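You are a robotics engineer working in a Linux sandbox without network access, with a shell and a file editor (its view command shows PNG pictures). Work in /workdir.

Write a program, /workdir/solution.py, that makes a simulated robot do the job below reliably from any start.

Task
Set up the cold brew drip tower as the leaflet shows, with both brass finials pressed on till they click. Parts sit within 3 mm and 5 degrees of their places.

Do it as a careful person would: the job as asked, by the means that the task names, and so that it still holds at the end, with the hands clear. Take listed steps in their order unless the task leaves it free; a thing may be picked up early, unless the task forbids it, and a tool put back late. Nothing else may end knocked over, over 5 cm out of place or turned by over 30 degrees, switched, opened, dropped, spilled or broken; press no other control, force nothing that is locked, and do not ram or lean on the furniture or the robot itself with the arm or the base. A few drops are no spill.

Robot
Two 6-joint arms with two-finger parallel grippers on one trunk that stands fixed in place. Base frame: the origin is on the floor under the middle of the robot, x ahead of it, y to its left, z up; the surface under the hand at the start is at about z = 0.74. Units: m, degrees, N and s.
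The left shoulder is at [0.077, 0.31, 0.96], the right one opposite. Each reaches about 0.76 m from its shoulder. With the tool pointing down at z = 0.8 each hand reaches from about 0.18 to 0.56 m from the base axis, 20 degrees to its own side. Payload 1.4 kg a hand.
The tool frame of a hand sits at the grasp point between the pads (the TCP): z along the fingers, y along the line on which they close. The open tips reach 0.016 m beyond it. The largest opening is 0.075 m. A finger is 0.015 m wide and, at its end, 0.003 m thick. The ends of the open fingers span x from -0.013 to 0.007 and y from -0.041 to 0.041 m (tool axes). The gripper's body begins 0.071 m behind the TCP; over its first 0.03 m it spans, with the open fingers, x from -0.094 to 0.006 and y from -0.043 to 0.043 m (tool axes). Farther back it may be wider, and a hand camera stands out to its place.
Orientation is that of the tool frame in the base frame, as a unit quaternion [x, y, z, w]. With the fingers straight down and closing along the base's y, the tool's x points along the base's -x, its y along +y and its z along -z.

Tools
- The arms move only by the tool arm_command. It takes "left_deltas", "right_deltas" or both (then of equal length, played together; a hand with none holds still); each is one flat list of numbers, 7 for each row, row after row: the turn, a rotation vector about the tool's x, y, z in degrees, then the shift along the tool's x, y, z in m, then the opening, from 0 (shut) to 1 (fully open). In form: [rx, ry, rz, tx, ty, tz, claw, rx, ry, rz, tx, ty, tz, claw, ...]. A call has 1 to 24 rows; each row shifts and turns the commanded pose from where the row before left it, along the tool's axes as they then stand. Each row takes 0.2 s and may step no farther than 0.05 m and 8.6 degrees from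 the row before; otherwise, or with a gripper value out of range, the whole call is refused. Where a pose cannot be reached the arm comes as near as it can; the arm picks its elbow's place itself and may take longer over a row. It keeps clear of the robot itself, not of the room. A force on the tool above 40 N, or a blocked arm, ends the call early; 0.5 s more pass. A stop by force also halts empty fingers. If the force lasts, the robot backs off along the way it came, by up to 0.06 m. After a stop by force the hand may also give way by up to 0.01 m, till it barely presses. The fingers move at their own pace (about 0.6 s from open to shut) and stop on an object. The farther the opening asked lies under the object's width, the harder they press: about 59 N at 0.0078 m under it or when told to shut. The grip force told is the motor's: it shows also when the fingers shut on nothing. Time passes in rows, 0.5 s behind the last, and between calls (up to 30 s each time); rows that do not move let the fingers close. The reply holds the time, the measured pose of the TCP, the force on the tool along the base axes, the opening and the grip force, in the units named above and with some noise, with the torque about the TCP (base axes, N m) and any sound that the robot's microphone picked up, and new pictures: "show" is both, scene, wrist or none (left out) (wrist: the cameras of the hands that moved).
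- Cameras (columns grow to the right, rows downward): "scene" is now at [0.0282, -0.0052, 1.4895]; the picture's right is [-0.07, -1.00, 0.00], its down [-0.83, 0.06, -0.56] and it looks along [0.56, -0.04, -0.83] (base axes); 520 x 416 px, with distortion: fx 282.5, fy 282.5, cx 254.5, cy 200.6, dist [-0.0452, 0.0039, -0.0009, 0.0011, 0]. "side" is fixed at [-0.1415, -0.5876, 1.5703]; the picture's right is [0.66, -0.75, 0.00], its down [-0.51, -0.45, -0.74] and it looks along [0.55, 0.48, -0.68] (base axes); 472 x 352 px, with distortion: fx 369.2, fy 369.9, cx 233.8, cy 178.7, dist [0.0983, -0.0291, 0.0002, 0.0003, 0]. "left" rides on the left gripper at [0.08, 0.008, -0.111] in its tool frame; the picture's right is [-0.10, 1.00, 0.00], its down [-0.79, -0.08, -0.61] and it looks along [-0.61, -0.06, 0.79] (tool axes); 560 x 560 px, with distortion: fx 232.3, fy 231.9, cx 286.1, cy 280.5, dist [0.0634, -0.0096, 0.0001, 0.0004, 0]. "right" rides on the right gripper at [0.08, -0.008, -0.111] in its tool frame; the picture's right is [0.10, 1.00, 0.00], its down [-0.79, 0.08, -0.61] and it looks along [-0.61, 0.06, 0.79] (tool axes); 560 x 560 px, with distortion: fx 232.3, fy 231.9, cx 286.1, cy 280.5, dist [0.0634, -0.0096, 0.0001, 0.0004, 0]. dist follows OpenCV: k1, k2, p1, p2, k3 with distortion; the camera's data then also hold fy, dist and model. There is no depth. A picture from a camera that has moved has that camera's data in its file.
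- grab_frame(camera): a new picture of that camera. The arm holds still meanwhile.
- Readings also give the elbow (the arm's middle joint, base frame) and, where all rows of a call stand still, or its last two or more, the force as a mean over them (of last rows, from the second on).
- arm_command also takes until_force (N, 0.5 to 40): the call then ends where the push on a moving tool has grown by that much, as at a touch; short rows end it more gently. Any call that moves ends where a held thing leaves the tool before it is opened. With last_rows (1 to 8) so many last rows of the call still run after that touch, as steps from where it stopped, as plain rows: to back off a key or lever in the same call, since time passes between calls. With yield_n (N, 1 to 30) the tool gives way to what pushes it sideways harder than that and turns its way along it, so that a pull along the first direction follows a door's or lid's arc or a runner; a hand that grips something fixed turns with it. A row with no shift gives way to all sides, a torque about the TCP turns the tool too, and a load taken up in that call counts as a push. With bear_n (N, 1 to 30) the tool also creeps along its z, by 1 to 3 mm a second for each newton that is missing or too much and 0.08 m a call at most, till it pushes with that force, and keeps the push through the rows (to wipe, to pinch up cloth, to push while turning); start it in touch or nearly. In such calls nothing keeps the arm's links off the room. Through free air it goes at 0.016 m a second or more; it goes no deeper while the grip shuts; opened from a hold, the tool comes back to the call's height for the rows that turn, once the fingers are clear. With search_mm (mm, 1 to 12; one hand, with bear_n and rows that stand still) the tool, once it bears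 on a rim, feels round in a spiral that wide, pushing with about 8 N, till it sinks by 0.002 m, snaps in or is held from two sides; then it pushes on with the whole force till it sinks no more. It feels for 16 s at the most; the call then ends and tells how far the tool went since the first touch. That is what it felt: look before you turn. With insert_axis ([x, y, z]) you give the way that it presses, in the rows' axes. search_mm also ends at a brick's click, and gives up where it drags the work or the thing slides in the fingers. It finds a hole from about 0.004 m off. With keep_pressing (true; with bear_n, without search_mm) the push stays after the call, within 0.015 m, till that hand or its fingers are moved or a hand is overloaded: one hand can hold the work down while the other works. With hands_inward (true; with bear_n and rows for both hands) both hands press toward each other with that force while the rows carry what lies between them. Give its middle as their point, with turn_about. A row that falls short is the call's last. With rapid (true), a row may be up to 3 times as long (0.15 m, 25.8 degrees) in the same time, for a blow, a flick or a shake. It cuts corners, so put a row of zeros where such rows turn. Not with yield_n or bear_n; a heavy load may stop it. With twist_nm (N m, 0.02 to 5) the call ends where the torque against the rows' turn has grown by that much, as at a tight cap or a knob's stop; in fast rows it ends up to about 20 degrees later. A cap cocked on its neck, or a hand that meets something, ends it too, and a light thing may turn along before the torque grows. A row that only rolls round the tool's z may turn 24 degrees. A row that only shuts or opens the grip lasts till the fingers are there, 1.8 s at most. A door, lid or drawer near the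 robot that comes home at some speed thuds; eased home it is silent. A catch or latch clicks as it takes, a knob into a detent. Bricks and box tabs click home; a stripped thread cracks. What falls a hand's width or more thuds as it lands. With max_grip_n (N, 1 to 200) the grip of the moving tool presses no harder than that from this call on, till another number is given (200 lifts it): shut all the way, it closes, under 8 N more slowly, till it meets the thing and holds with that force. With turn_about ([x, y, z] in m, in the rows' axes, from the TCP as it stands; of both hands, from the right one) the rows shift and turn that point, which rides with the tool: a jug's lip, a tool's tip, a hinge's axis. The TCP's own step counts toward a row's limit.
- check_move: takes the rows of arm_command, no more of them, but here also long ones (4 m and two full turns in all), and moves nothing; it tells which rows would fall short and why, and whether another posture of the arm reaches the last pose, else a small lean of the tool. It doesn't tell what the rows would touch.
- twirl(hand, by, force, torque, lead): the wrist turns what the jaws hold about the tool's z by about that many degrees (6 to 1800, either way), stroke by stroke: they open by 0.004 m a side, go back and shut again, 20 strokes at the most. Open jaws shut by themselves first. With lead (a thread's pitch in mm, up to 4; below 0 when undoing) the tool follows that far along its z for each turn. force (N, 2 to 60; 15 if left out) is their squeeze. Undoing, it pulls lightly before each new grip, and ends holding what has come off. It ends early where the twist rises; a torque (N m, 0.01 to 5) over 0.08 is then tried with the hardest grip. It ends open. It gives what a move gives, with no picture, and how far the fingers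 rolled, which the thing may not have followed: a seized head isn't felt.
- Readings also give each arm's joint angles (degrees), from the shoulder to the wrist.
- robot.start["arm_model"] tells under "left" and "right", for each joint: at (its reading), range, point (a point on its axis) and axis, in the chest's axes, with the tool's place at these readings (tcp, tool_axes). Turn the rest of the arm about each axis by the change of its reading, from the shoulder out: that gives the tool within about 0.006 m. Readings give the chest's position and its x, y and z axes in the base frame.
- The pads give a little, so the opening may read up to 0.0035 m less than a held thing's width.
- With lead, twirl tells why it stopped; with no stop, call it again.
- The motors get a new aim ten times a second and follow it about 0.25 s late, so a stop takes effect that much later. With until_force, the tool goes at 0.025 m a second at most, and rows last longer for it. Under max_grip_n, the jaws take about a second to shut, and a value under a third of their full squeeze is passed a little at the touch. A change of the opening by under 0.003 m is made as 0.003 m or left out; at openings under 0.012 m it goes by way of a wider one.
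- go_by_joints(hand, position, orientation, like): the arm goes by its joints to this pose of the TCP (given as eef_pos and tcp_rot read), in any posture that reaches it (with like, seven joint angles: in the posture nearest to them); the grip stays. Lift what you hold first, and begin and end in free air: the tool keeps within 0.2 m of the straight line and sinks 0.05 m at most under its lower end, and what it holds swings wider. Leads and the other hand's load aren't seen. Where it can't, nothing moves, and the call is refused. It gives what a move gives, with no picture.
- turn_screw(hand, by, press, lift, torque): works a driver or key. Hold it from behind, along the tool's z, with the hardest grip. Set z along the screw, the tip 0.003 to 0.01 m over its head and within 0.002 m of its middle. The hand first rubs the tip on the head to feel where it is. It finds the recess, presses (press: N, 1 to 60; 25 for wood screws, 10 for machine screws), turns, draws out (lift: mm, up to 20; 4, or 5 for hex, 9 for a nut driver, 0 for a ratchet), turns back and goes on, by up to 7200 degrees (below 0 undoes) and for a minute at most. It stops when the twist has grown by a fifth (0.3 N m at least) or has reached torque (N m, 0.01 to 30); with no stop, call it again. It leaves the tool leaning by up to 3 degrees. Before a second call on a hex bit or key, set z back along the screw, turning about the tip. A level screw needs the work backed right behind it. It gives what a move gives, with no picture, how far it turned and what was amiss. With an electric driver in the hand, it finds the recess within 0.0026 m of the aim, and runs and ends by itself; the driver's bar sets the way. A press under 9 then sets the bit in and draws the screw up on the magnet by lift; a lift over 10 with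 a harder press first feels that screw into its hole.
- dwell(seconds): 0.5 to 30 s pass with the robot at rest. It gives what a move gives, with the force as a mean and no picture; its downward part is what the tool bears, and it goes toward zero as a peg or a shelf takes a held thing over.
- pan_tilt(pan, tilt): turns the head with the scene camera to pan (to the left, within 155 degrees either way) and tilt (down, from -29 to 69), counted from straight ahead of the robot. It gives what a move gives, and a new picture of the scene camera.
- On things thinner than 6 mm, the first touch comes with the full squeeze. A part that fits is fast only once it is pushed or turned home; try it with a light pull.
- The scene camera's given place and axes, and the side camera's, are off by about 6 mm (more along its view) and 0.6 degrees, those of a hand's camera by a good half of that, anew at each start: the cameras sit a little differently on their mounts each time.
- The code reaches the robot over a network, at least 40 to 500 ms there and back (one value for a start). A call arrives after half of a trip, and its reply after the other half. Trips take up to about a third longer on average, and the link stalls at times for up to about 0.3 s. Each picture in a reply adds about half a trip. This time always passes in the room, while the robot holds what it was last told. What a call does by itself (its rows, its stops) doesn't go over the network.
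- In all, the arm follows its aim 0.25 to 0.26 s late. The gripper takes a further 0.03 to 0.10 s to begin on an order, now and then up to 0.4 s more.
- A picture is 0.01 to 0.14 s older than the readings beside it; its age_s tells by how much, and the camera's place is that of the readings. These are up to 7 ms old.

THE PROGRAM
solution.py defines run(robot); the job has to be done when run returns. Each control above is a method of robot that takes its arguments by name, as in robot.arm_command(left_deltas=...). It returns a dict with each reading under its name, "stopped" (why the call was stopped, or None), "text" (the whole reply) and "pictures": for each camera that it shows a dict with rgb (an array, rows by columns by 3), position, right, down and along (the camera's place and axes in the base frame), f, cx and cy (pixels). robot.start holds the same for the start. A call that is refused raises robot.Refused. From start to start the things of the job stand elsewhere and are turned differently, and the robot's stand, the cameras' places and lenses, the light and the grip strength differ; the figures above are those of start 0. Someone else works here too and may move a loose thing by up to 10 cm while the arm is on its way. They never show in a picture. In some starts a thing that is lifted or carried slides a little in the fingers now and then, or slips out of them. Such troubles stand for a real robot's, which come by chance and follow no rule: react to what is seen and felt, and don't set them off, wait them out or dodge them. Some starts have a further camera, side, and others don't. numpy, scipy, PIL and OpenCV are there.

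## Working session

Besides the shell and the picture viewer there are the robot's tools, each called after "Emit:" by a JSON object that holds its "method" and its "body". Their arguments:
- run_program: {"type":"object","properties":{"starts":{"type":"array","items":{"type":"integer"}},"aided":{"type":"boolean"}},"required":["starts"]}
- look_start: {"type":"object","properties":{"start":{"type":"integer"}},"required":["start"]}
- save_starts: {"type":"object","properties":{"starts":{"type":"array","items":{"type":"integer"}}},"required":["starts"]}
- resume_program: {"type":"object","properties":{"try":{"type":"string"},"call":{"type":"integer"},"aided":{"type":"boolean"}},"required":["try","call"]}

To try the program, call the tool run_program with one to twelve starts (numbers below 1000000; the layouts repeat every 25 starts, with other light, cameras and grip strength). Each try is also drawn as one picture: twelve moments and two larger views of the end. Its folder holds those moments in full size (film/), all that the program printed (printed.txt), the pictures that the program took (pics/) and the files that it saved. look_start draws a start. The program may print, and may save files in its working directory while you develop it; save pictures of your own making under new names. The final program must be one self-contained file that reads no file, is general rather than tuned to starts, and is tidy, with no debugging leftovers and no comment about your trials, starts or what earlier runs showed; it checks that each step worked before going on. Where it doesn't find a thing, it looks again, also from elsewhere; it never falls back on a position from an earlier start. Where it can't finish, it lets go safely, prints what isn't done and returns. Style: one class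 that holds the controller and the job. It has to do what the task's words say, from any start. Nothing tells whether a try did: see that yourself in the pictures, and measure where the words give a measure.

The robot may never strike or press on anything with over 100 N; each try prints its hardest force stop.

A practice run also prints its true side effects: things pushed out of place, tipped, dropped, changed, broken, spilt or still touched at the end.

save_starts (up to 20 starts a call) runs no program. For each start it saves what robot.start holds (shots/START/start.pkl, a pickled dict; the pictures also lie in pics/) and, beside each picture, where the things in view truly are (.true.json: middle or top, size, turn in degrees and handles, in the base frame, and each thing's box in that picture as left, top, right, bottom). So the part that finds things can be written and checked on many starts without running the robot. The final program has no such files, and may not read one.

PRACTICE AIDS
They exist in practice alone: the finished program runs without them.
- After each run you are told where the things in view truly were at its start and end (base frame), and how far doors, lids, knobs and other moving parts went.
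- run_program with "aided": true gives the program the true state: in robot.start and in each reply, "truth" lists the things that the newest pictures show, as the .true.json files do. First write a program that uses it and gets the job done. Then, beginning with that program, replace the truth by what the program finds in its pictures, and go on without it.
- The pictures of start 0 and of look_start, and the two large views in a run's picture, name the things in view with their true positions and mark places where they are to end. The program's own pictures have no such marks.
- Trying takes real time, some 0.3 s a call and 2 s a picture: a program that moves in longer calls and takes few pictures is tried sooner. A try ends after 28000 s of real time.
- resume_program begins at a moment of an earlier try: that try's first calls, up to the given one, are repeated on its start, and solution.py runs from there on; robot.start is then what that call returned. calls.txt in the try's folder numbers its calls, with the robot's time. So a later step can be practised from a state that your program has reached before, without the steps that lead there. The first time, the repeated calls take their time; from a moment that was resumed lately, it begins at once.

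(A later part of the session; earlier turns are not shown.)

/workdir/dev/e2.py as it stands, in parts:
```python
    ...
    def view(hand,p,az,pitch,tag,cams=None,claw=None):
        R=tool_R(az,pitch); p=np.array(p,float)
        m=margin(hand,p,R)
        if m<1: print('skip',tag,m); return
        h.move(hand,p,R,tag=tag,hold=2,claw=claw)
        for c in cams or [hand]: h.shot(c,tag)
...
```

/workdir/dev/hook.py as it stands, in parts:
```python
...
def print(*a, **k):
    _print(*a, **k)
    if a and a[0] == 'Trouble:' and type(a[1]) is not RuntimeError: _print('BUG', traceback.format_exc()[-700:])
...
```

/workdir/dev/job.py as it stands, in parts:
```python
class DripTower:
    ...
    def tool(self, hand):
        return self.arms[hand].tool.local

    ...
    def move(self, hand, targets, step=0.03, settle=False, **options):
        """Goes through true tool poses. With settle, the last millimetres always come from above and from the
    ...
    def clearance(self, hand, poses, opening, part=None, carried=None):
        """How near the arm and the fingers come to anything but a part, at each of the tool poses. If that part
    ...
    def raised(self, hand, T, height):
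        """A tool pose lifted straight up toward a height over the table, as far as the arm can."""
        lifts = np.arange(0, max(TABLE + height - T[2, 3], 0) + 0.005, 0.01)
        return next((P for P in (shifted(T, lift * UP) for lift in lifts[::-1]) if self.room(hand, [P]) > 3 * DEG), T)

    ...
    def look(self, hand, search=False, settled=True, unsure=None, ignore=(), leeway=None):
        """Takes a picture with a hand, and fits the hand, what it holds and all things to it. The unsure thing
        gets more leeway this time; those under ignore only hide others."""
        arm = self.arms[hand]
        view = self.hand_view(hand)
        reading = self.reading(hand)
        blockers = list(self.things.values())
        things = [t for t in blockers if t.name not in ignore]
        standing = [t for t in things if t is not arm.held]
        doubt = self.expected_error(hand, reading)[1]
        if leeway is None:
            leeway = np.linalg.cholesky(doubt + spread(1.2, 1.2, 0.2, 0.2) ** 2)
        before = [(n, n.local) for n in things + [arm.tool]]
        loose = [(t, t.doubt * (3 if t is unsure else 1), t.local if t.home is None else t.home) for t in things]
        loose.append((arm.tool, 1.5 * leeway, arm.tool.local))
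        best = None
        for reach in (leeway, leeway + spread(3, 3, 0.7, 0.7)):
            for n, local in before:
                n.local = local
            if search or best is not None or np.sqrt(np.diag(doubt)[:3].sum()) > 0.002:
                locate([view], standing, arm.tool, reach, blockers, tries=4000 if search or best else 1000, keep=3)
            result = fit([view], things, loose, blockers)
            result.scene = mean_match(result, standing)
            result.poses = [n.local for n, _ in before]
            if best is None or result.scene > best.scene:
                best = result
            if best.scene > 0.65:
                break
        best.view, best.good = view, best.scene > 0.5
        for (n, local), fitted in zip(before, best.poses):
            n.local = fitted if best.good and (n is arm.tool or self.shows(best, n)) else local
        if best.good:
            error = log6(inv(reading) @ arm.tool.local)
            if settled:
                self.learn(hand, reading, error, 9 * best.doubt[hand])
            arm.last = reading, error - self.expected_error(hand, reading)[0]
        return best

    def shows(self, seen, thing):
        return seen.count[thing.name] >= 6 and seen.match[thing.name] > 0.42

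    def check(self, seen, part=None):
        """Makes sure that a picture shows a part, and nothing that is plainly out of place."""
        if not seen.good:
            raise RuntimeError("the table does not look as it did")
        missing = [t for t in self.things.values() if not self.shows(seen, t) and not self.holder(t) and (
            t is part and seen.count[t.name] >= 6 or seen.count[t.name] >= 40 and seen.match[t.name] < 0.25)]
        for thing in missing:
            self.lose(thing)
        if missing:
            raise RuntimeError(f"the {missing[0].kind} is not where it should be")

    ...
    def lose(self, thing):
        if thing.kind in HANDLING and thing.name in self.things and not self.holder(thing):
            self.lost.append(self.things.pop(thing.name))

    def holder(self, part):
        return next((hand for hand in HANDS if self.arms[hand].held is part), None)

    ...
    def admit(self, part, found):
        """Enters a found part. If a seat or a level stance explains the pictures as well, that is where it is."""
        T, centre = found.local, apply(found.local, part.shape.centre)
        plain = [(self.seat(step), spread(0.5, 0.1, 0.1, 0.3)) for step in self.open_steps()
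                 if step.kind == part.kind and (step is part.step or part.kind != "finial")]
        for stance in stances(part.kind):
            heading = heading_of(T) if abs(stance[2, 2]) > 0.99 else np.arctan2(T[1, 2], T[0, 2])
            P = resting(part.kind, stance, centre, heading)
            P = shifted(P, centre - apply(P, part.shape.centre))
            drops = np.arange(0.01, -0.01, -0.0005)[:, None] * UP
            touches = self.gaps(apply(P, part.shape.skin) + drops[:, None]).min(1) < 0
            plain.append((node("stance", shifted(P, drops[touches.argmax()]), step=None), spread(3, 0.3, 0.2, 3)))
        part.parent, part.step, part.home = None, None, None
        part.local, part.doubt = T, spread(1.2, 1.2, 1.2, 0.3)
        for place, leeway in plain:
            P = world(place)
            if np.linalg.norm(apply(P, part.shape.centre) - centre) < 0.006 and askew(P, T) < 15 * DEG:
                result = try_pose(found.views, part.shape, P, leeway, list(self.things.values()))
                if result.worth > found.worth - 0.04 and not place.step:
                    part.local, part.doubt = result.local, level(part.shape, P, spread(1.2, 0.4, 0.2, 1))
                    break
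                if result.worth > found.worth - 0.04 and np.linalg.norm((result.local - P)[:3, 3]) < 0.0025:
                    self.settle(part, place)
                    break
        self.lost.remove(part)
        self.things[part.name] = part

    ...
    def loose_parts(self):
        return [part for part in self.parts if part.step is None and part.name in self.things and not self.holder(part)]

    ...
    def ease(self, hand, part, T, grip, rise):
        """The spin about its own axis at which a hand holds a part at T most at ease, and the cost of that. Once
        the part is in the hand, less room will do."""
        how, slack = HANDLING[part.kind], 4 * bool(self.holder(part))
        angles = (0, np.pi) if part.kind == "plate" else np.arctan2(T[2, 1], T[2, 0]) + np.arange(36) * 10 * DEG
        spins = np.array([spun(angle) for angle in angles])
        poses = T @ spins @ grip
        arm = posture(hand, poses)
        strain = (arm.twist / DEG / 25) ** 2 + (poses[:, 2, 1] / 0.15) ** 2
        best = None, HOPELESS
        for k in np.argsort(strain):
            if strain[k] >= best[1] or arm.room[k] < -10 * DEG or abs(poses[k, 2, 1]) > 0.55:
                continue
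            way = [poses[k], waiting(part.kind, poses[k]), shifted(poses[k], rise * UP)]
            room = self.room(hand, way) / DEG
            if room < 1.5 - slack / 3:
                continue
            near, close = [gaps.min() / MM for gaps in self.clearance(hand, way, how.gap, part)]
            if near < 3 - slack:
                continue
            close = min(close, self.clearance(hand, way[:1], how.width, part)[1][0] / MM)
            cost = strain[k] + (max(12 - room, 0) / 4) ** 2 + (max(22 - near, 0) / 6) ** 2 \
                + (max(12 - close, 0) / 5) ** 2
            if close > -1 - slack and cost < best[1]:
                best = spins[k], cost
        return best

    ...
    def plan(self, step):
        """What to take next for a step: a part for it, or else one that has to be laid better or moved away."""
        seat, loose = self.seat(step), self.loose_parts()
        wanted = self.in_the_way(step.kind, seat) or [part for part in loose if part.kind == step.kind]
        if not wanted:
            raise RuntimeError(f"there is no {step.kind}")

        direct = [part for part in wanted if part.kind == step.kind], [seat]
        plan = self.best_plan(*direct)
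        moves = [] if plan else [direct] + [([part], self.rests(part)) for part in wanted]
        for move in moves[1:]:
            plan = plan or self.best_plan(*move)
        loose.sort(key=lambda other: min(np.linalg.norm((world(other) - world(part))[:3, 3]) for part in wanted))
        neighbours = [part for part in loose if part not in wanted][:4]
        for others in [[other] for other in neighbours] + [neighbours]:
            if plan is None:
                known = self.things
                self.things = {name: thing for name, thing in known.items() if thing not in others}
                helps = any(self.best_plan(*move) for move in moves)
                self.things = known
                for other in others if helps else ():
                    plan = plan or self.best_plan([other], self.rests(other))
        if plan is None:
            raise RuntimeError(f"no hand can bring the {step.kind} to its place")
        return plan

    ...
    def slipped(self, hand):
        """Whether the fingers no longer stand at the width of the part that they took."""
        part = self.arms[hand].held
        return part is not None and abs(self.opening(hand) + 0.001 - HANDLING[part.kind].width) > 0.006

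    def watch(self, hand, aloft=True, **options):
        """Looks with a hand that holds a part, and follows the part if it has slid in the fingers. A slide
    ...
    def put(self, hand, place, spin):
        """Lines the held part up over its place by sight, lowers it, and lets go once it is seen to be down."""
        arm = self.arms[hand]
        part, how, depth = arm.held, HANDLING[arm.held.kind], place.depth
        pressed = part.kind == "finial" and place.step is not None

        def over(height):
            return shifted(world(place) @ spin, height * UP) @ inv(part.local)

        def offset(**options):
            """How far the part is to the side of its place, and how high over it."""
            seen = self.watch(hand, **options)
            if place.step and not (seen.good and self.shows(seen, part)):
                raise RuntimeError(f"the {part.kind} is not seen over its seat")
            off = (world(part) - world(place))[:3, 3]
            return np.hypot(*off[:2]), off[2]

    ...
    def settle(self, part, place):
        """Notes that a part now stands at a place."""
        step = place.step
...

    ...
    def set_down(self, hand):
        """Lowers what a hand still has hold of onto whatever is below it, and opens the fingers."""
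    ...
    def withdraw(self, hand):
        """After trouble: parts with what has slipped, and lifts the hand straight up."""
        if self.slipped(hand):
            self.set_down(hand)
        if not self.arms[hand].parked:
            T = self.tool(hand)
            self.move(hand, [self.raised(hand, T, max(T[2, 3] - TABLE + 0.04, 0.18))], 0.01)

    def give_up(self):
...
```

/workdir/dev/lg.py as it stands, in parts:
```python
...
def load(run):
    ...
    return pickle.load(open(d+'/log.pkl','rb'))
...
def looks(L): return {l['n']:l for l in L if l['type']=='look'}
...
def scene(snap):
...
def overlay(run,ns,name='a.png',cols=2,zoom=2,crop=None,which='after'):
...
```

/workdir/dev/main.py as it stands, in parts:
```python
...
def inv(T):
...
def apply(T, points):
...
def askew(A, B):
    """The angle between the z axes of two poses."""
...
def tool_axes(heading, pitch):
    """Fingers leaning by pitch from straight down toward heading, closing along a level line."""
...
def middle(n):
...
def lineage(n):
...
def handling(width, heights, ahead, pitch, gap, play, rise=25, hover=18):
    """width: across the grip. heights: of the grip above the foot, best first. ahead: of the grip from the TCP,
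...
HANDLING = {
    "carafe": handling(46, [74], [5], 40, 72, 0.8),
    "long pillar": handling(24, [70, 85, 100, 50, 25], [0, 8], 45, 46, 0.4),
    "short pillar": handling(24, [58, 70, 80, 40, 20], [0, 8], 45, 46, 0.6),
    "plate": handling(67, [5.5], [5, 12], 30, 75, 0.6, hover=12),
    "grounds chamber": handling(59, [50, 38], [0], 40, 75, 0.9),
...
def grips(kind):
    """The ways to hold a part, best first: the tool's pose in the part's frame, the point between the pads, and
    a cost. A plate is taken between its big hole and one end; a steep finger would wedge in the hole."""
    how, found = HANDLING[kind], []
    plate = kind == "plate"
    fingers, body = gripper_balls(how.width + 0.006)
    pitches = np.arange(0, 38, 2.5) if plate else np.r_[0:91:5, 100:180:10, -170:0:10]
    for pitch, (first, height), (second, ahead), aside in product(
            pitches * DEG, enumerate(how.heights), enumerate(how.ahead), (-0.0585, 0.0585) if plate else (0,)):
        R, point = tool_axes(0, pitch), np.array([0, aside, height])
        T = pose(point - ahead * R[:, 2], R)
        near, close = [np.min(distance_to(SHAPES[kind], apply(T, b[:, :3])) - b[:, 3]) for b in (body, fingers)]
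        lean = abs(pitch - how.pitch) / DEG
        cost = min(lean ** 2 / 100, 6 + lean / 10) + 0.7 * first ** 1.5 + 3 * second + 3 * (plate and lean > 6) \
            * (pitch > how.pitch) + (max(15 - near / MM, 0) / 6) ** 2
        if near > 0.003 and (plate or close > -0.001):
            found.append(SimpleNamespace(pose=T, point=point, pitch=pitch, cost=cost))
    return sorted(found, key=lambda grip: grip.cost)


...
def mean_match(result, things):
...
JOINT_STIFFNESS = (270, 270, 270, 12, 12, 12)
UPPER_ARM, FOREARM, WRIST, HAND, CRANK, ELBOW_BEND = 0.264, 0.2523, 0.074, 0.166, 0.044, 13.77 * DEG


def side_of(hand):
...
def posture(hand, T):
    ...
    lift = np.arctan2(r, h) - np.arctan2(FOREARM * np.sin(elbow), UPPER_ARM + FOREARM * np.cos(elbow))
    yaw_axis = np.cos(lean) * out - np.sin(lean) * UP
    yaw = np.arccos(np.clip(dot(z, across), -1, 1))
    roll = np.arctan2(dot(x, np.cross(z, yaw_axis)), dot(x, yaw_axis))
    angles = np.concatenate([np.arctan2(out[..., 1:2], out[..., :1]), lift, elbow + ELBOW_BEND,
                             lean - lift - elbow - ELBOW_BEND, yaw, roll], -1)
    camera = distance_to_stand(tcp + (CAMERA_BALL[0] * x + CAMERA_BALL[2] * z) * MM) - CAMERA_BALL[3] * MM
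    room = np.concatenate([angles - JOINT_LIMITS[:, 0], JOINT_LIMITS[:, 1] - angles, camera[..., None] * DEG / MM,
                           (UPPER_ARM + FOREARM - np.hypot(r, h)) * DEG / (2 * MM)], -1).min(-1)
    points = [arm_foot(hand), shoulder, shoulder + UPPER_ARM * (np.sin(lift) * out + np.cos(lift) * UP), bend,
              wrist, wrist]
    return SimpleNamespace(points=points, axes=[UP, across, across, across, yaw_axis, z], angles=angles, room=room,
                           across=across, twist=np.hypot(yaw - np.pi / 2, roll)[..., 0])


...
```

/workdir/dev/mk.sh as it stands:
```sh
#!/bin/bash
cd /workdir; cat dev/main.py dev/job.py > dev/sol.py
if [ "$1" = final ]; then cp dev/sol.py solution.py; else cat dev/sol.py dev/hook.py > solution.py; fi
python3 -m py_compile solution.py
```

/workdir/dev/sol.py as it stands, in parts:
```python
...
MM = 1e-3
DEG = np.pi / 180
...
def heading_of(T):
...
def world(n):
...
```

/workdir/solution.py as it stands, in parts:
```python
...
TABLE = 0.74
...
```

View /workdir/v/a.png

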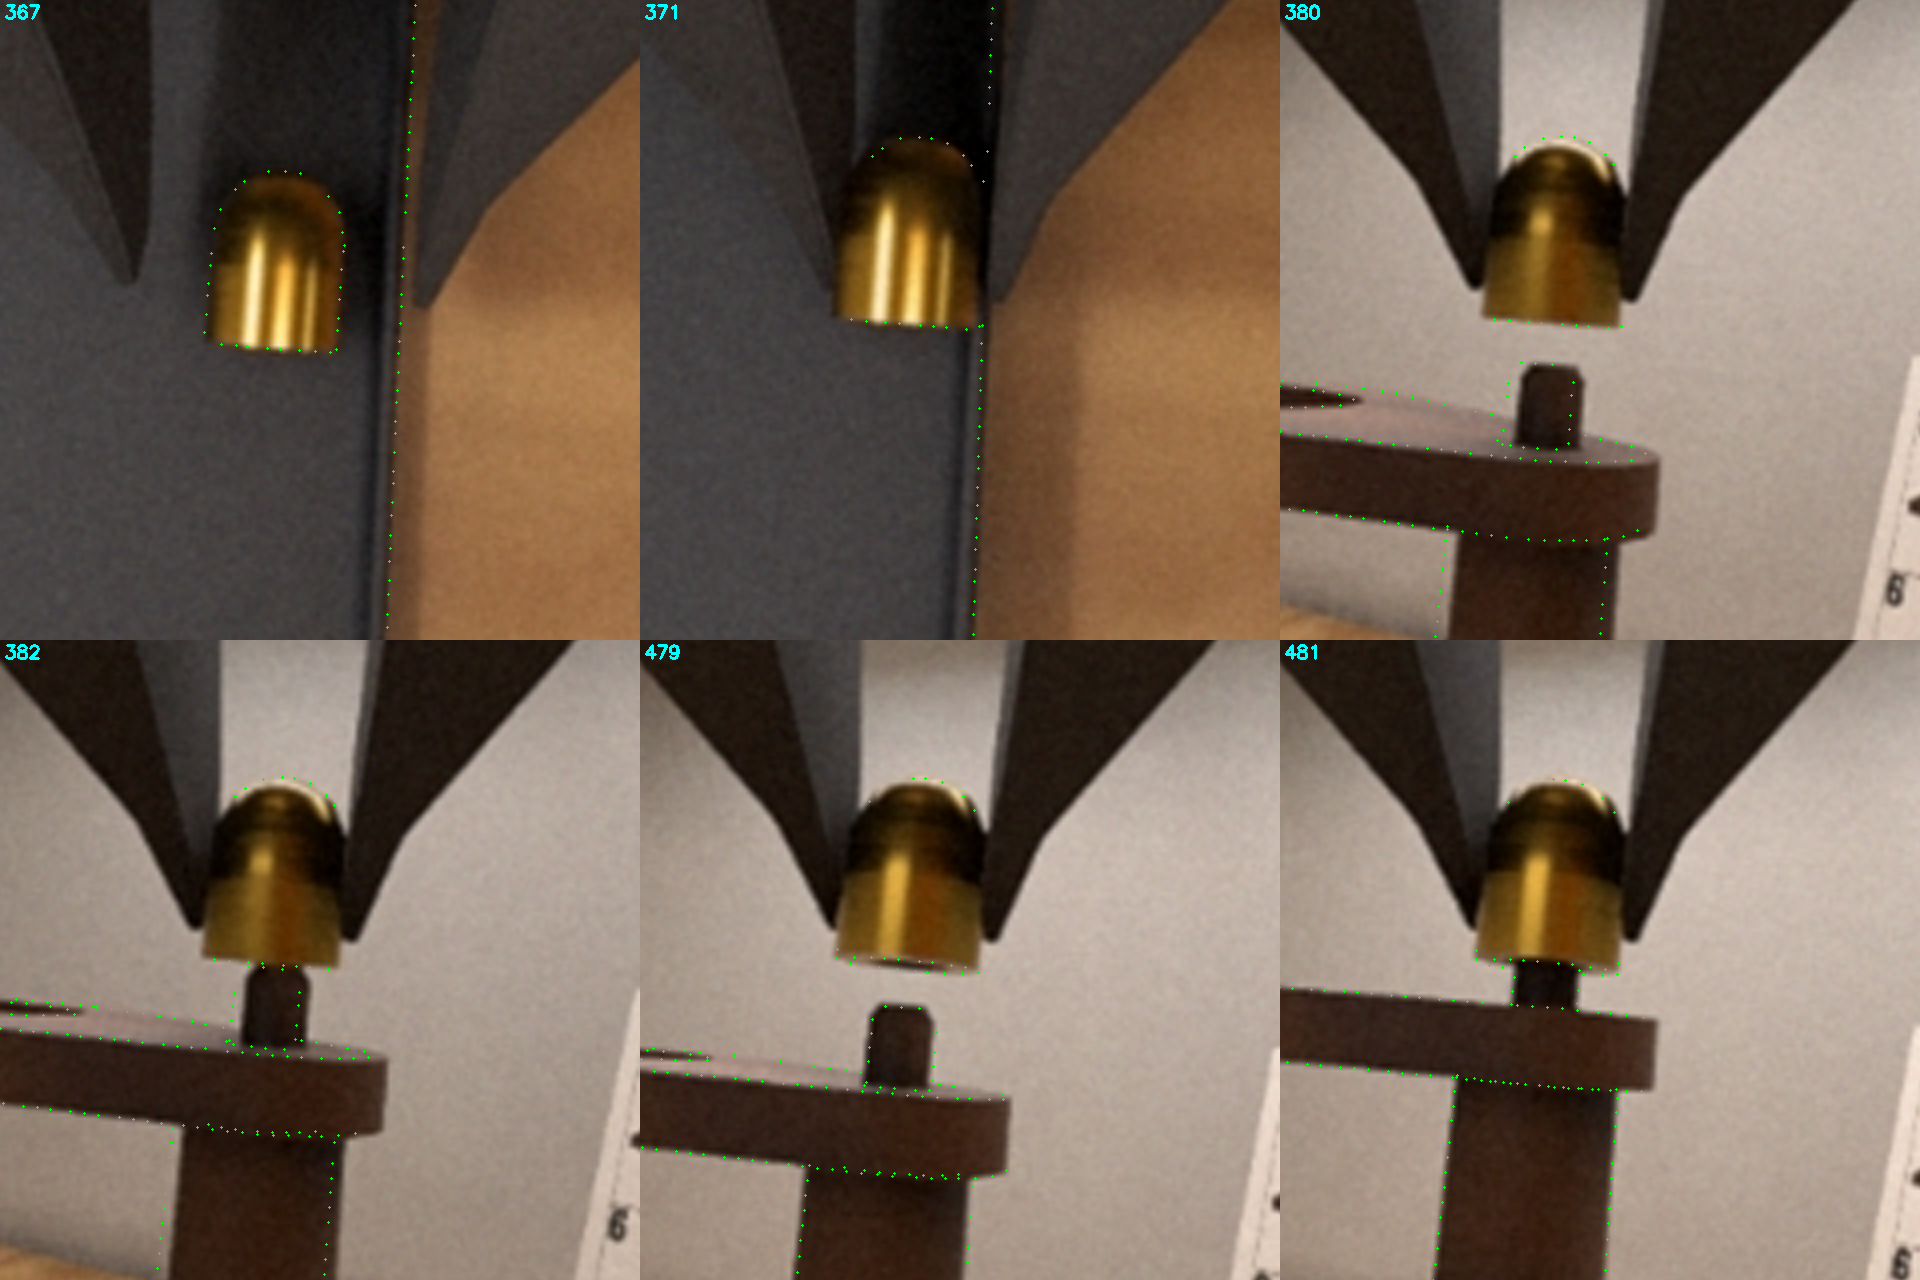

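View /workdir/v/b.png

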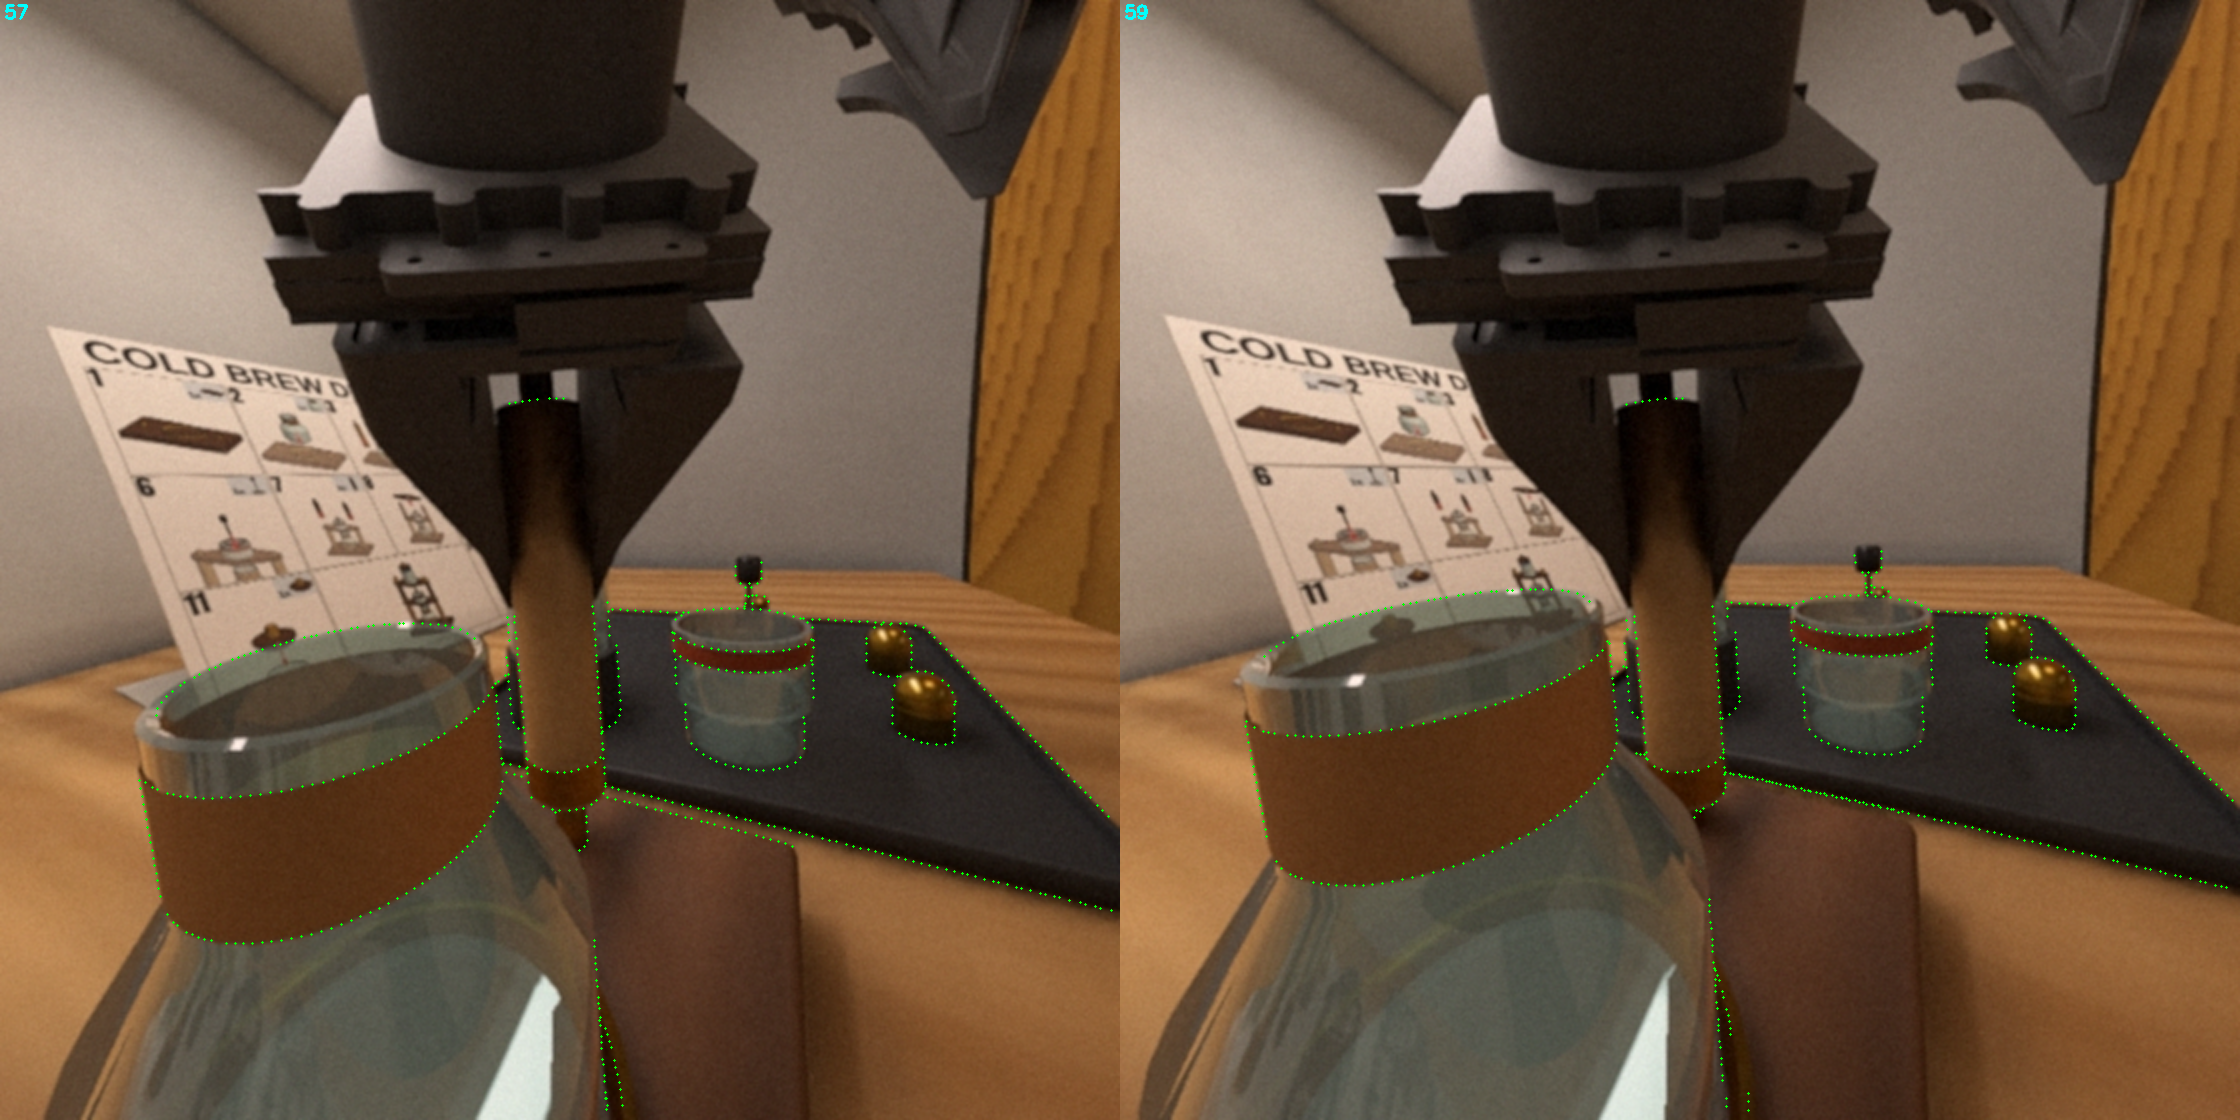

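```bash
cd /workdir; cat > /tmp/a.py <<'E'
import sys; sys.path.insert(0,'/workdir/dev')
from lg import *
L=load('025_start92'); K=looks(L)
def tr(l,name):
    t=[t for t in l['truth'] if t['name']==name]; return (np.array(t[0]['centre'][:2])*1000, t[0]['yaw']) if t else None
for n in (352,363,367,371,374,376,380,382,410,445,462,473,479):
    if n not in K: continue
    l=K[n]; N=scene(l['after'])
    print(n,'base',world(N['base'])[:2,3]/MM,'%.1f'%(heading_of(world(N['base']))/DEG),'tray',world(N['glass tray'])[:2,3]/MM,'%.1f'%(heading_of(world(N['glass tray']))/DEG),'true',tr(l,'tower glass tray'),'sp2',N['short pillar 2'].local[:3,3]/MM,'sp3',N['short pillar 3'].local[:3,3]/MM)
    print('     ',{k:(round(float(l['match'][k]),2),c) for k,c in l['count'].items() if c>=6})
overlay('025_start92',[380,479],'b.png',cols=2,zoom=2)
E
python3 /tmp/a.py | cut -c1-420
```

```text
363 base [495.6 -76.9] -6.5 tray [ 520.8 -335. ] 1.6 true (array([ 514., -344.]), -89.0) sp2 [ -0.1 -74.9 147. ] sp3 [ -0.2  74.7 147. ]
      {'base': (0.85, 66), 'glass tray': (0.89, 281), 'long pillar 0': (0.61, 57), 'water chamber 9': (0.73, 144), 'lid 10': (0.66, 9), 'finial 12': (0.86, 24)}
367 base [495.6 -77.1] -6.7 tray [ 520.7 -334.8] 1.7 true (array([ 514., -344.]), -89.0) sp2 [ -0.1 -74.9 147. ] sp3 [ -0.2  74.7 147. ]
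      {'glass tray': (0.91, 274), 'lid 10': (0.66, 30), 'finial 12': (0.71, 43)}
371 base [495.6 -77.1] -6.7 tray [ 522.  -335.4] 2.3 true (array([ 524., -344.]), -88.0) sp2 [ -0.1 -74.9 147. ] sp3 [ -0.2  74.7 147. ]
      {'glass tray': (0.5, 203), 'lid 10': (0.49, 73), 'finial 12': (0.8, 35)}
374 base [495.6 -77.1] -6.7 tray [ 522.  -335.4] 2.3 true (array([ 519., -336.]), -87.0) sp2 [  0.2 -74.9 147. ] sp3 [ -0.3  74.7 146.9]
      {'frame tray': (0.87, 33), 'short pillar 2': (0.95, 99), 'short pillar 3': (0.83, 80), 'plate 4': (0.83, 279), 'plate 5': (0.65, 53), 'grounds chamber 7': (0.8, 153), 'filter 8': (0.91, 34), 'water chamber 9': (0.44, 15), 'finial 11': (0.89, 34), 'finial 12': (0.84, 34)}
376 base [495.6 -77.1] -6.7 tray [ 522.  -335.4] 2.3 true (array([ 519., -336.]), -87.0) sp2 [  0.  -75.1 147. ] sp3 [ -0.3  74.8 146.9]
      {'frame tray': (0.83, 30), 'long pillar 1': (0.95, 16), 'short pillar 2': (0.9, 169), 'short pillar 3': (0.86, 81), 'plate 4': (0.81, 230), 'plate 5': (0.78, 110), 'grounds chamber 7': (0.77, 136), 'filter 8': (0.89, 32), 'water chamber 9': (0.49, 68), 'finial 11': (0.89, 33), 'finial 12': (0.82, 34)}
380 base [495.6 -77.1] -6.7 tray [ 522.  -335.4] 2.3 true (array([ 519., -336.]), -87.0) sp2 [  0.  -75.2 147. ] sp3 [ -0.3  74.8 146.9]
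      {'frame tray': (0.82, 30), 'long pillar 1': (0.95, 17), 'short pillar 2': (0.91, 169), 'short pillar 3': (0.86, 81), 'plate 4': (0.81, 232), 'plate 5': (0.77, 110), 'grounds chamber 7': (0.77, 137), 'filter 8': (0.9, 32), 'water chamber 9': (0.65, 68), 'finial 11': (0.89, 33), 'finial 12': (0.83, 34)}
382 base [495.6 -77.1] -6.7 tray [ 522.  -335.4] 2.3 true (array([ 519., -336.]), -87.0) sp2 [  0.1 -75.  146.9] sp3 [ -0.3  74.6 146.9]
      {'frame tray': (0.79, 29), 'long pillar 1': (0.94, 20), 'short pillar 2': (0.85, 185), 'short pillar 3': (0.85, 83), 'plate 4': (0.84, 231), 'plate 5': (0.76, 128), 'grounds chamber 7': (0.75, 138), 'filter 8': (0.87, 32), 'water chamber 9': (0.65, 79), 'finial 11': (0.89, 33), 'finial 12': (0.7, 22)}
410 base [495.6 -77.1] -6.7 tray [ 522.  -335.4] 2.3 true (array([ 519., -336.]), -87.0) sp2 [  0.2 -74.9 147. ] sp3 [ -0.2  74.6 146.9]
      {'frame tray': (0.85, 34), 'short pillar 2': (0.96, 109), 'short pillar 3': (0.83, 79), 'plate 4': (0.83, 272), 'plate 5': (0.63, 62), 'grounds chamber 7': (0.78, 151), 'filter 8': (0.87, 34), 'water chamber 9': (0.59, 22), 'finial 11': (0.89, 34), 'finial 12': (0.85, 33)}
445 base [495.7 -78.9] -7.0 tray [ 522.2 -333. ] 2.7 true (array([ 519., -336.]), -87.0) sp2 [ -0.2 -75.2 147. ] sp3 [ -0.2  74.8 147. ]
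      {'base': (0.82, 99), 'glass tray': (0.9, 139), 'carafe 6': (0.77, 34), 'lid 10': (0.69, 130), 'finial 12': (0.75, 22)}
462 base [496.4 -81. ] -7.3 tray [ 522.6 -331.3] 2.5 true (array([ 519., -336.]), -87.0) sp2 [ -0.2 -75.2 147. ] sp3 [ -0.2  74.8 147. ]
      {'base': (0.63, 63), 'frame tray': (0.33, 51), 'glass tray': (0.93, 114), 'long pillar 1': (0.85, 63), 'plate 5': (0.84, 46), 'carafe 6': (0.84, 35), 'grounds chamber 7': (0.88, 17), 'lid 10': (0.62, 47), 'finial 12': (0.75, 26)}
473 base [496.2 -80.3] -7.4 tray [ 523.  -331.8] 2.6 true (array([ 519., -336.]), -87.0) sp2 [  0.2 -74.9 146.9] sp3 [ -0.3  74.8 147. ]
      {'frame tray': (0.85, 27), 'short pillar 2': (0.95, 104), 'short pillar 3': (0.84, 87), 'plate 4': (0.84, 275), 'plate 5': (0.68, 46), 'grounds chamber 7': (0.81, 159), 'filter 8': (0.92, 35), 'finial 11': (0.91, 35), 'finial 12': (0.8, 35)}
479 base [496.2 -80.3] -7.4 tray [ 523.  -331.8] 2.6 true (array([ 519., -336.]), -87.0) sp2 [  0.1 -75.  146.9] sp3 [ -0.3  74.7 146.9]
      {'frame tray': (0.79, 25), 'long pillar 1': (0.93, 10), 'short pillar 2': (0.88, 180), 'short pillar 3': (0.87, 87), 'plate 4': (0.85, 229), 'plate 5': (0.76, 85), 'grounds chamber 7': (0.74, 145), 'filter 8': (0.87, 34), 'water chamber 9': (0.84, 45), 'finial 11': (0.87, 34), 'finial 12': (0.78, 35)}
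```

View /workdir/v/b.png

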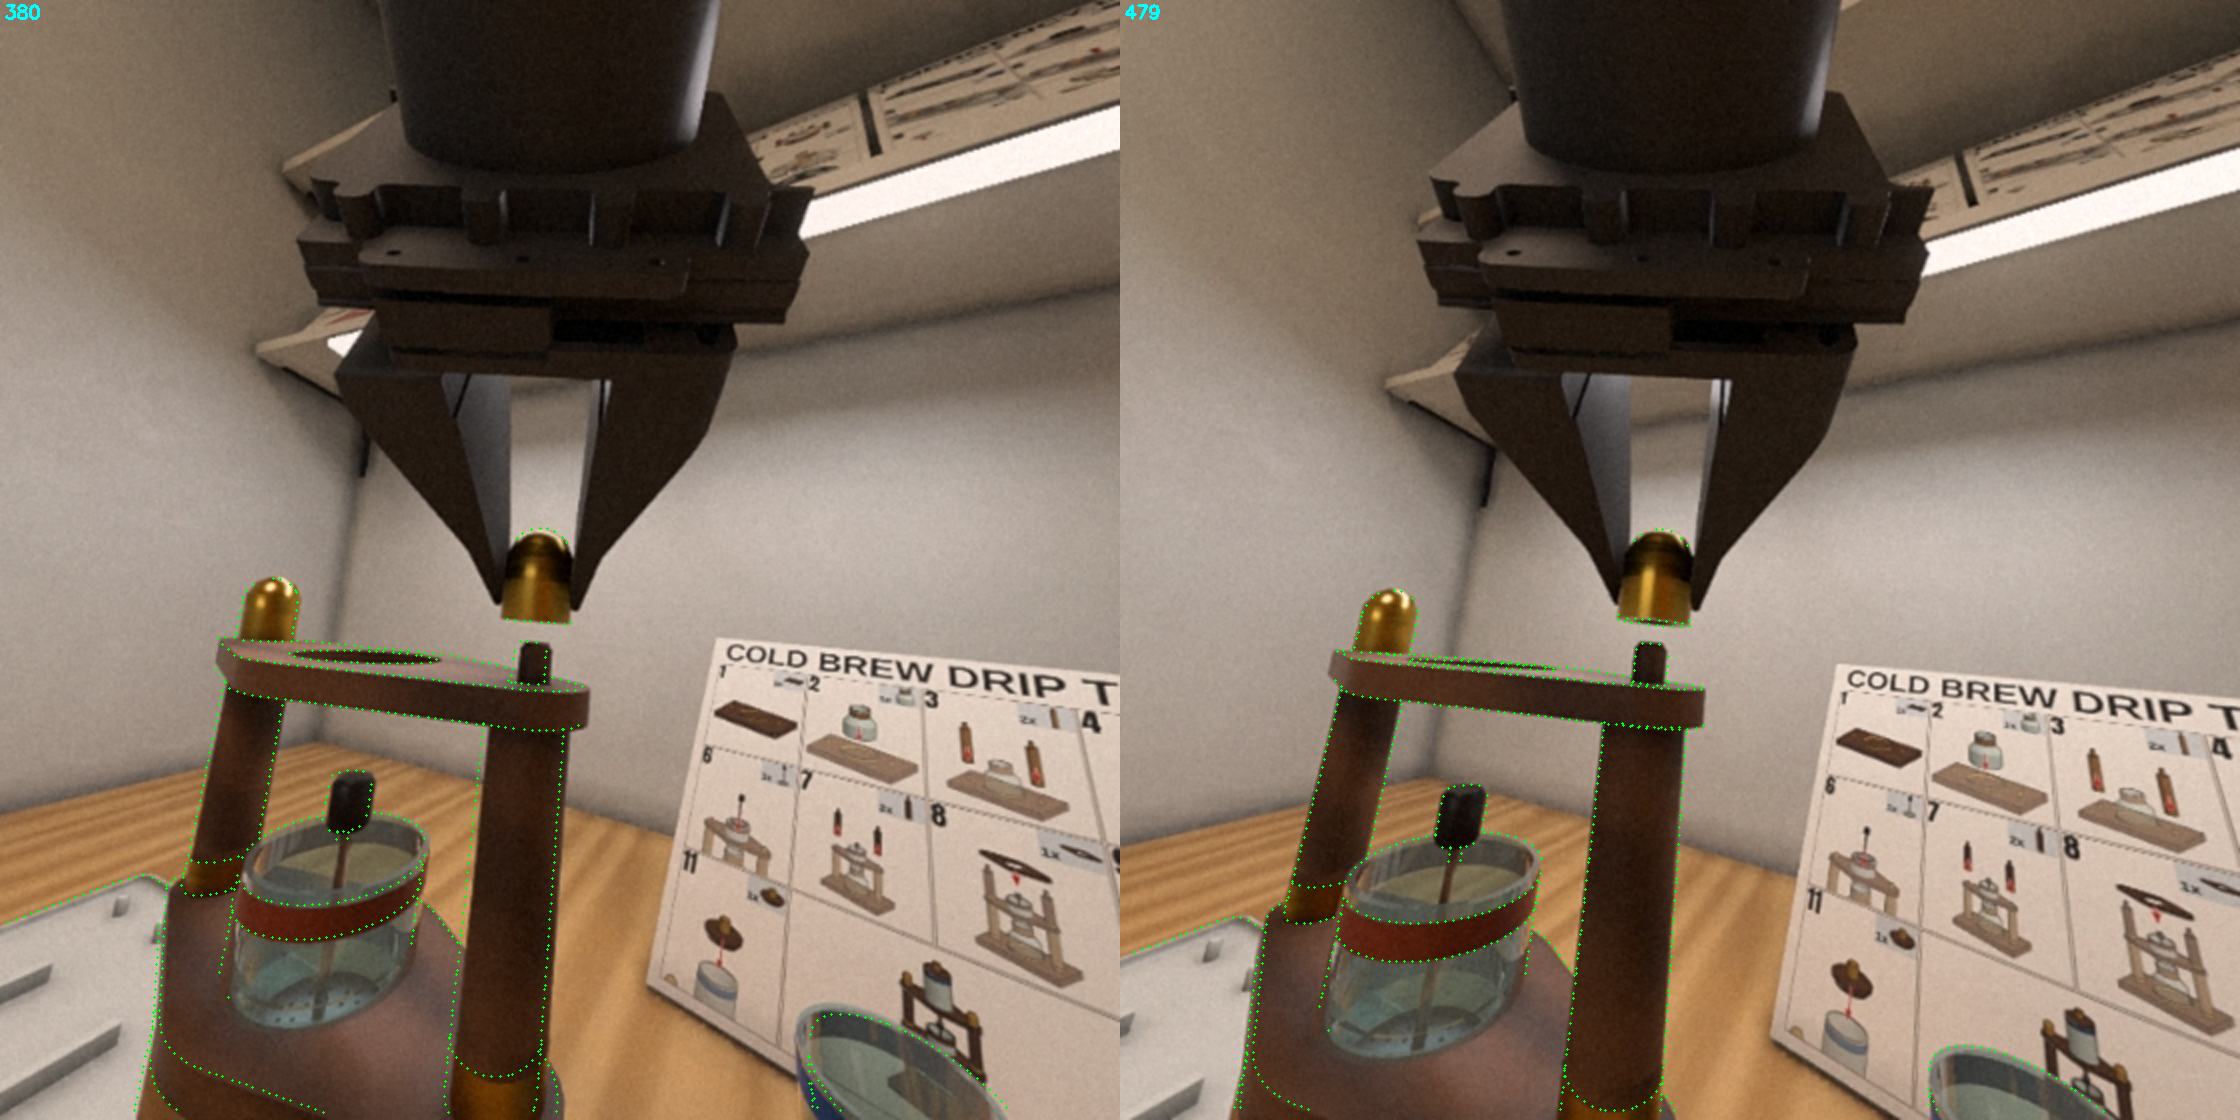

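```bash
cd /workdir; cat > /tmp/a.py <<'E'
import sys; sys.path.insert(0,'/workdir/dev')
from lg import *
v=[]
for run in [r.split('/')[-1] for a in ('024','025') for r in sorted(glob.glob(f'/workdir/runs/{a}*'))]:
    for n,l in looks(load(run)).items():
        p=l['part']; h=l['hand']
        if p in l['after'] and l['after'][p][0]==h:
            N=scene(l['after']); T=inv(world(N['base']))@world(N[p])
            if abs(T[1,3])<0.09 and abs(T[0,3])<0.02:
                tw=[k for k in l['count'] if 'base' in lineage(N[k])]; c=sum(l['count'][k] for k in tw)
                v.append((sum(l['count'][k]*l['match'][k] for k in tw)/max(c,1),c,run,n,p))
v.sort(); print(len(v)); [print(x) for x in v[:8]]; v.sort(key=lambda x:x[1]); [print(x) for x in v[:4]]
E
python3 /tmp/a.py
python3 - <<'E'
p='/workdir/dev/job.py'; s=open(p).read()
def rep(old,new):
    global s
    assert s.count(old)==1,(s.count(old),old); s=s.replace(old,new)
rep('''        """Takes a picture with a hand, and fits the hand, what it holds and all things to it. The unsure thing
        gets more leeway this time; those under ignore only hide others."""''',
'''        """Takes a picture with a hand, and fits the hand, what it holds and all things to it. Only a hand that has
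        settled corrects its error model and the supports. The unsure thing gets more leeway this time; those
        under ignore only hide others."""''')
rep('''        loose = [(t, t.doubt * (3 if t is unsure else 1), t.local if t.home is None else t.home) for t in things]
''','''        loose = [(t, t.doubt * (3 if t is unsure else 1 if settled or t.kind in HANDLING else 0.1),
                  t.local if t.home is None else t.home) for t in things]
''')
rep('''        for (n, local), fitted in zip(before, best.poses):
            n.local = fitted if best.good and (n is arm.tool or self.shows(best, n)) else local
''','''        shown = {hand}.union(*[lineage(t) for t in things if self.shows(best, t)])
        for (n, local), fitted in zip(before, best.poses):
            n.local = fitted if best.good and n.name in shown else local
''')
rep('''        """Makes sure that a picture shows a part, and nothing that is plainly out of place."""
        if not seen.good:
            raise RuntimeError("the table does not look as it did")
        missing = [t for t in self.things.values() if not self.shows(seen, t) and not self.holder(t) and (
            t is part and seen.count[t.name] >= 6 or seen.count[t.name] >= 40 and seen.match[t.name] < 0.25)]
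''','''        """Makes sure that a picture shows a part, and that no loose one is plainly out of place. Right in front of
        the camera a millimetre spoils the match, so that tells nothing."""
        if not seen.good:
            raise RuntimeError("the table does not look as it did")
        eye = world(seen.view.camera)[:3, 3]
        missing = [part] if part and seen.count[part.name] >= 6 and not self.shows(seen, part) else []
        missing += [t for t in self.loose_parts() if seen.count[t.name] >= 40 and seen.match[t.name] < 0.25
                    and np.linalg.norm(middle(t) - eye) > 0.13]
''')
rep('''                if result.worth > found.worth - 0.04 and np.linalg.norm((result.local - P)[:3, 3]) < 0.0025:
                    self.settle(part, place)
                    break
''','''                there = np.linalg.norm(apply(P, part.shape.centre) - centre) < 0.0025 and askew(P, T) < 3 * DEG
                if place.step and (there or result.worth > found.worth - 0.04
                                   and np.linalg.norm((result.local - P)[:3, 3]) < 0.0025):
                    self.settle(part, place)
                    break
''')
rep('''        if plan is None:
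            raise RuntimeError(f"no hand can bring the {step.kind} to its place")
''','''        if plan is None:
            for part in wanted:
                self.lose(part)
            raise RuntimeError(f"no hand can bring the {step.kind} to its place")
''')
rep('''            close = min(close, self.clearance(hand, way[:1], how.width, part)[1][0] / MM)
            cost = strain[k] + (max(12 - room, 0) / 4) ** 2 + (max(22 - near, 0) / 6) ** 2 \\
                + (max(12 - close, 0) / 5) ** 2
''','''            shut, shutting = [self.clearance(hand, way[:1], opening, part)[1][0] / MM
                              for opening in (how.width, (how.width + how.gap) / 2)]
            close = min(close, shut)
            cost = strain[k] + (max(12 - room, 0) / 4) ** 2 + max(5 - room, 0) ** 2 + (max(22 - near, 0) / 6) ** 2 \\
                + (max(12 - close, 0) / 5) ** 2 + 15 * (shutting < 0)
''')
rep('''            seen = self.watch(hand, **options)
            if place.step and not (seen.good and self.shows(seen, part)):
''','''            seen = self.watch(hand, **options)
            if place.step and not (seen.good and self.shows(seen, part) and mean_match(seen, tower) > 0.35):
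''')
rep('''        pressed = part.kind == "finial" and place.step is not None
''','''        pressed = part.kind == "finial" and place.step is not None
        tower = [thing for thing in self.things.values() if "base" in lineage(thing)]
''')
open(p,'w').write(s)
p='/workdir/dev/main.py'; s=open(p).read()
rep('''"plate": handling(67, [5.5], [5, 12], 30,''','''"plate": handling(67, [5.5, 9], [5, 8.5], 30,''')
rep('''    a cost. A plate is taken between its big hole and one end; a steep finger would wedge in the hole."""''',
'''    a cost. A plate is taken between its big hole and one end. A finger that leans much would wedge in the hole,
    so only its corner may dip into it."""''')
rep("np.arange(0, 38, 2.5) if plate","np.arange(0, 51, 2.5) if plate")
rep('''        R, point = tool_axes(0, pitch), np.array([0, aside, height])
''','''        if plate and (first != second or not first and pitch > 33 * DEG):
            continue
        R, point = tool_axes(0, pitch), np.array([0, aside, height])
''')
rep('''        cost = min(lean ** 2 / 100, 6 + lean / 10) + 0.7 * first ** 1.5 + 3 * second + 3 * (plate and lean > 6) \\
            * (pitch > how.pitch) + (max(15 - near / MM, 0) / 6) ** 2
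''','''        cost = min(lean ** 2 / 100, 6 + lean / 10) + 0.7 * first ** 1.5 + 3 * second + (max(15 - near / MM, 0) / 6) ** 2
''')
rep('''(UPPER_ARM + FOREARM - np.hypot(r, h)) * DEG / (2 * MM)], -1)''','''(REACH - np.hypot(r, h)) * DEG / (2 * MM)], -1)''')
rep('''0.044, 13.77 * DEG
''','''0.044, 13.77 * DEG
REACH = UPPER_ARM + FOREARM - 0.004  # a straighter elbow can't be steered finely
''')
open(p,'w').write(s)
E
dev/mk.sh; python3 dev/t_plan.py 13 14 3 9 11 16
```

```text
2266
(np.float64(0.22905095550659768), 947, '025_start89', 306, 'plate 4')
(np.float64(0.47577729925413276), 370, '025_start91', 25, 'carafe 6')
(np.float64(0.552634820993308), 379, '025_start91', 27, 'carafe 6')
(np.float64(0.5788630340726405), 406, '025_start91', 121, 'long pillar 1')
(np.float64(0.5794983963007729), 370, '024_start86', 180, 'filter 8')
(np.float64(0.5810064234787771), 227, '024_start86', 333, 'finial 12')
(np.float64(0.5853107635244026), 223, '024_start86', 335, 'finial 12')
(np.float64(0.590860844616827), 300, '025_start91', 75, 'long pillar 0')
(np.float64(0.7381058389754435), 133, '025_start90', 241, 'short pillar 2')
(np.float64(0.7301978895763575), 136, '025_start90', 242, 'short pillar 2')
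(np.float64(0.64243027286665), 171, '025_start90', 244, 'short pillar 2')
(np.float64(0.6804356153840913), 175, '025_start90', 246, 'short pillar 2')
13  caR40:0 loL45:1 loL50:0 plL28:6 grR40:0 fiR45:2 shL45:0 shL45:0 plL38:10 fiL45:11 fiR45:6 waR55:0 liR55:7 14s
14  caR40:0 loL45:1 loL50:0 plL28:6 grR45:1 fiR40:2 shL45:0 shL45:0 plL38:9 fiR45:6 fiR45:6 waR50:0 liR50:1 11s
3  caR40:0 loL45:1 loL50:0 plL28:7 grR40:0 fiR40:2 shL50:0 shL45:0 plL40:12 fiR45:6 fiR40:6 waR50:0 liR40:0 11s
9  caR40:0 loL45:1 loL50:0 plL28:8 grR40:0 fiR40:2 shL50:0 shL45:0 plL42:13 fiR45:6 fiR45:6 waR50:0 liR40:0 12s
11  caR40:0 loL45:1 loL50:0 plL28:8 grR40:0 fiR40:2 shL45:0 shL45:0 plR18:17 fiR30:10 fiR25:11 waR50:0 liR40:0 11s
16  caR40:0 loL45:0 loL50:0 plL25:9 grR40:0 fiR40:2 shL50:0 shL45:0 plR15:17 fiR40:8 fiR35:11 waR50:0 liR40:0 11s
```

```bash
cd /workdir; python3 - <<'E'
p='/workdir/dev/job.py'; s=open(p).read()
def rep(old,new):
    global s
    assert s.count(old)==1,(s.count(old),old); s=s.replace(old,new)
rep('''        """After trouble: parts with what has slipped, and lifts the hand straight up."""
        if self.slipped(hand):
            self.set_down(hand)
        if not self.arms[hand].parked:
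            T = self.tool(hand)
            self.move(hand, [self.raised(hand, T, max(T[2, 3] - TABLE + 0.04, 0.18))], 0.01)
''','''        """After trouble: parts with what has slipped, lifts the hand straight up, and looks where it has got to."""
        arm = self.arms[hand]
        if self.slipped(hand):
            self.set_down(hand)
        if not arm.parked:
            T = self.tool(hand)
            self.move(hand, [self.raised(hand, T, max(T[2, 3] - TABLE + 0.04, 0.18))], 0.01)
            if arm.held:
                self.look(hand, search=True, settled=False)
''')
open(p,'w').write(s)
E
dev/mk.sh; cat >> solution.py <<'E'
_grips = grips
def grips(kind):
    return [g for g in _grips(kind) if kind != 'plate' or abs(g.pitch / DEG - 45) < 1]
E
echo "025_start89 273" > dev/resume.txt
```

```text
(no output)
```

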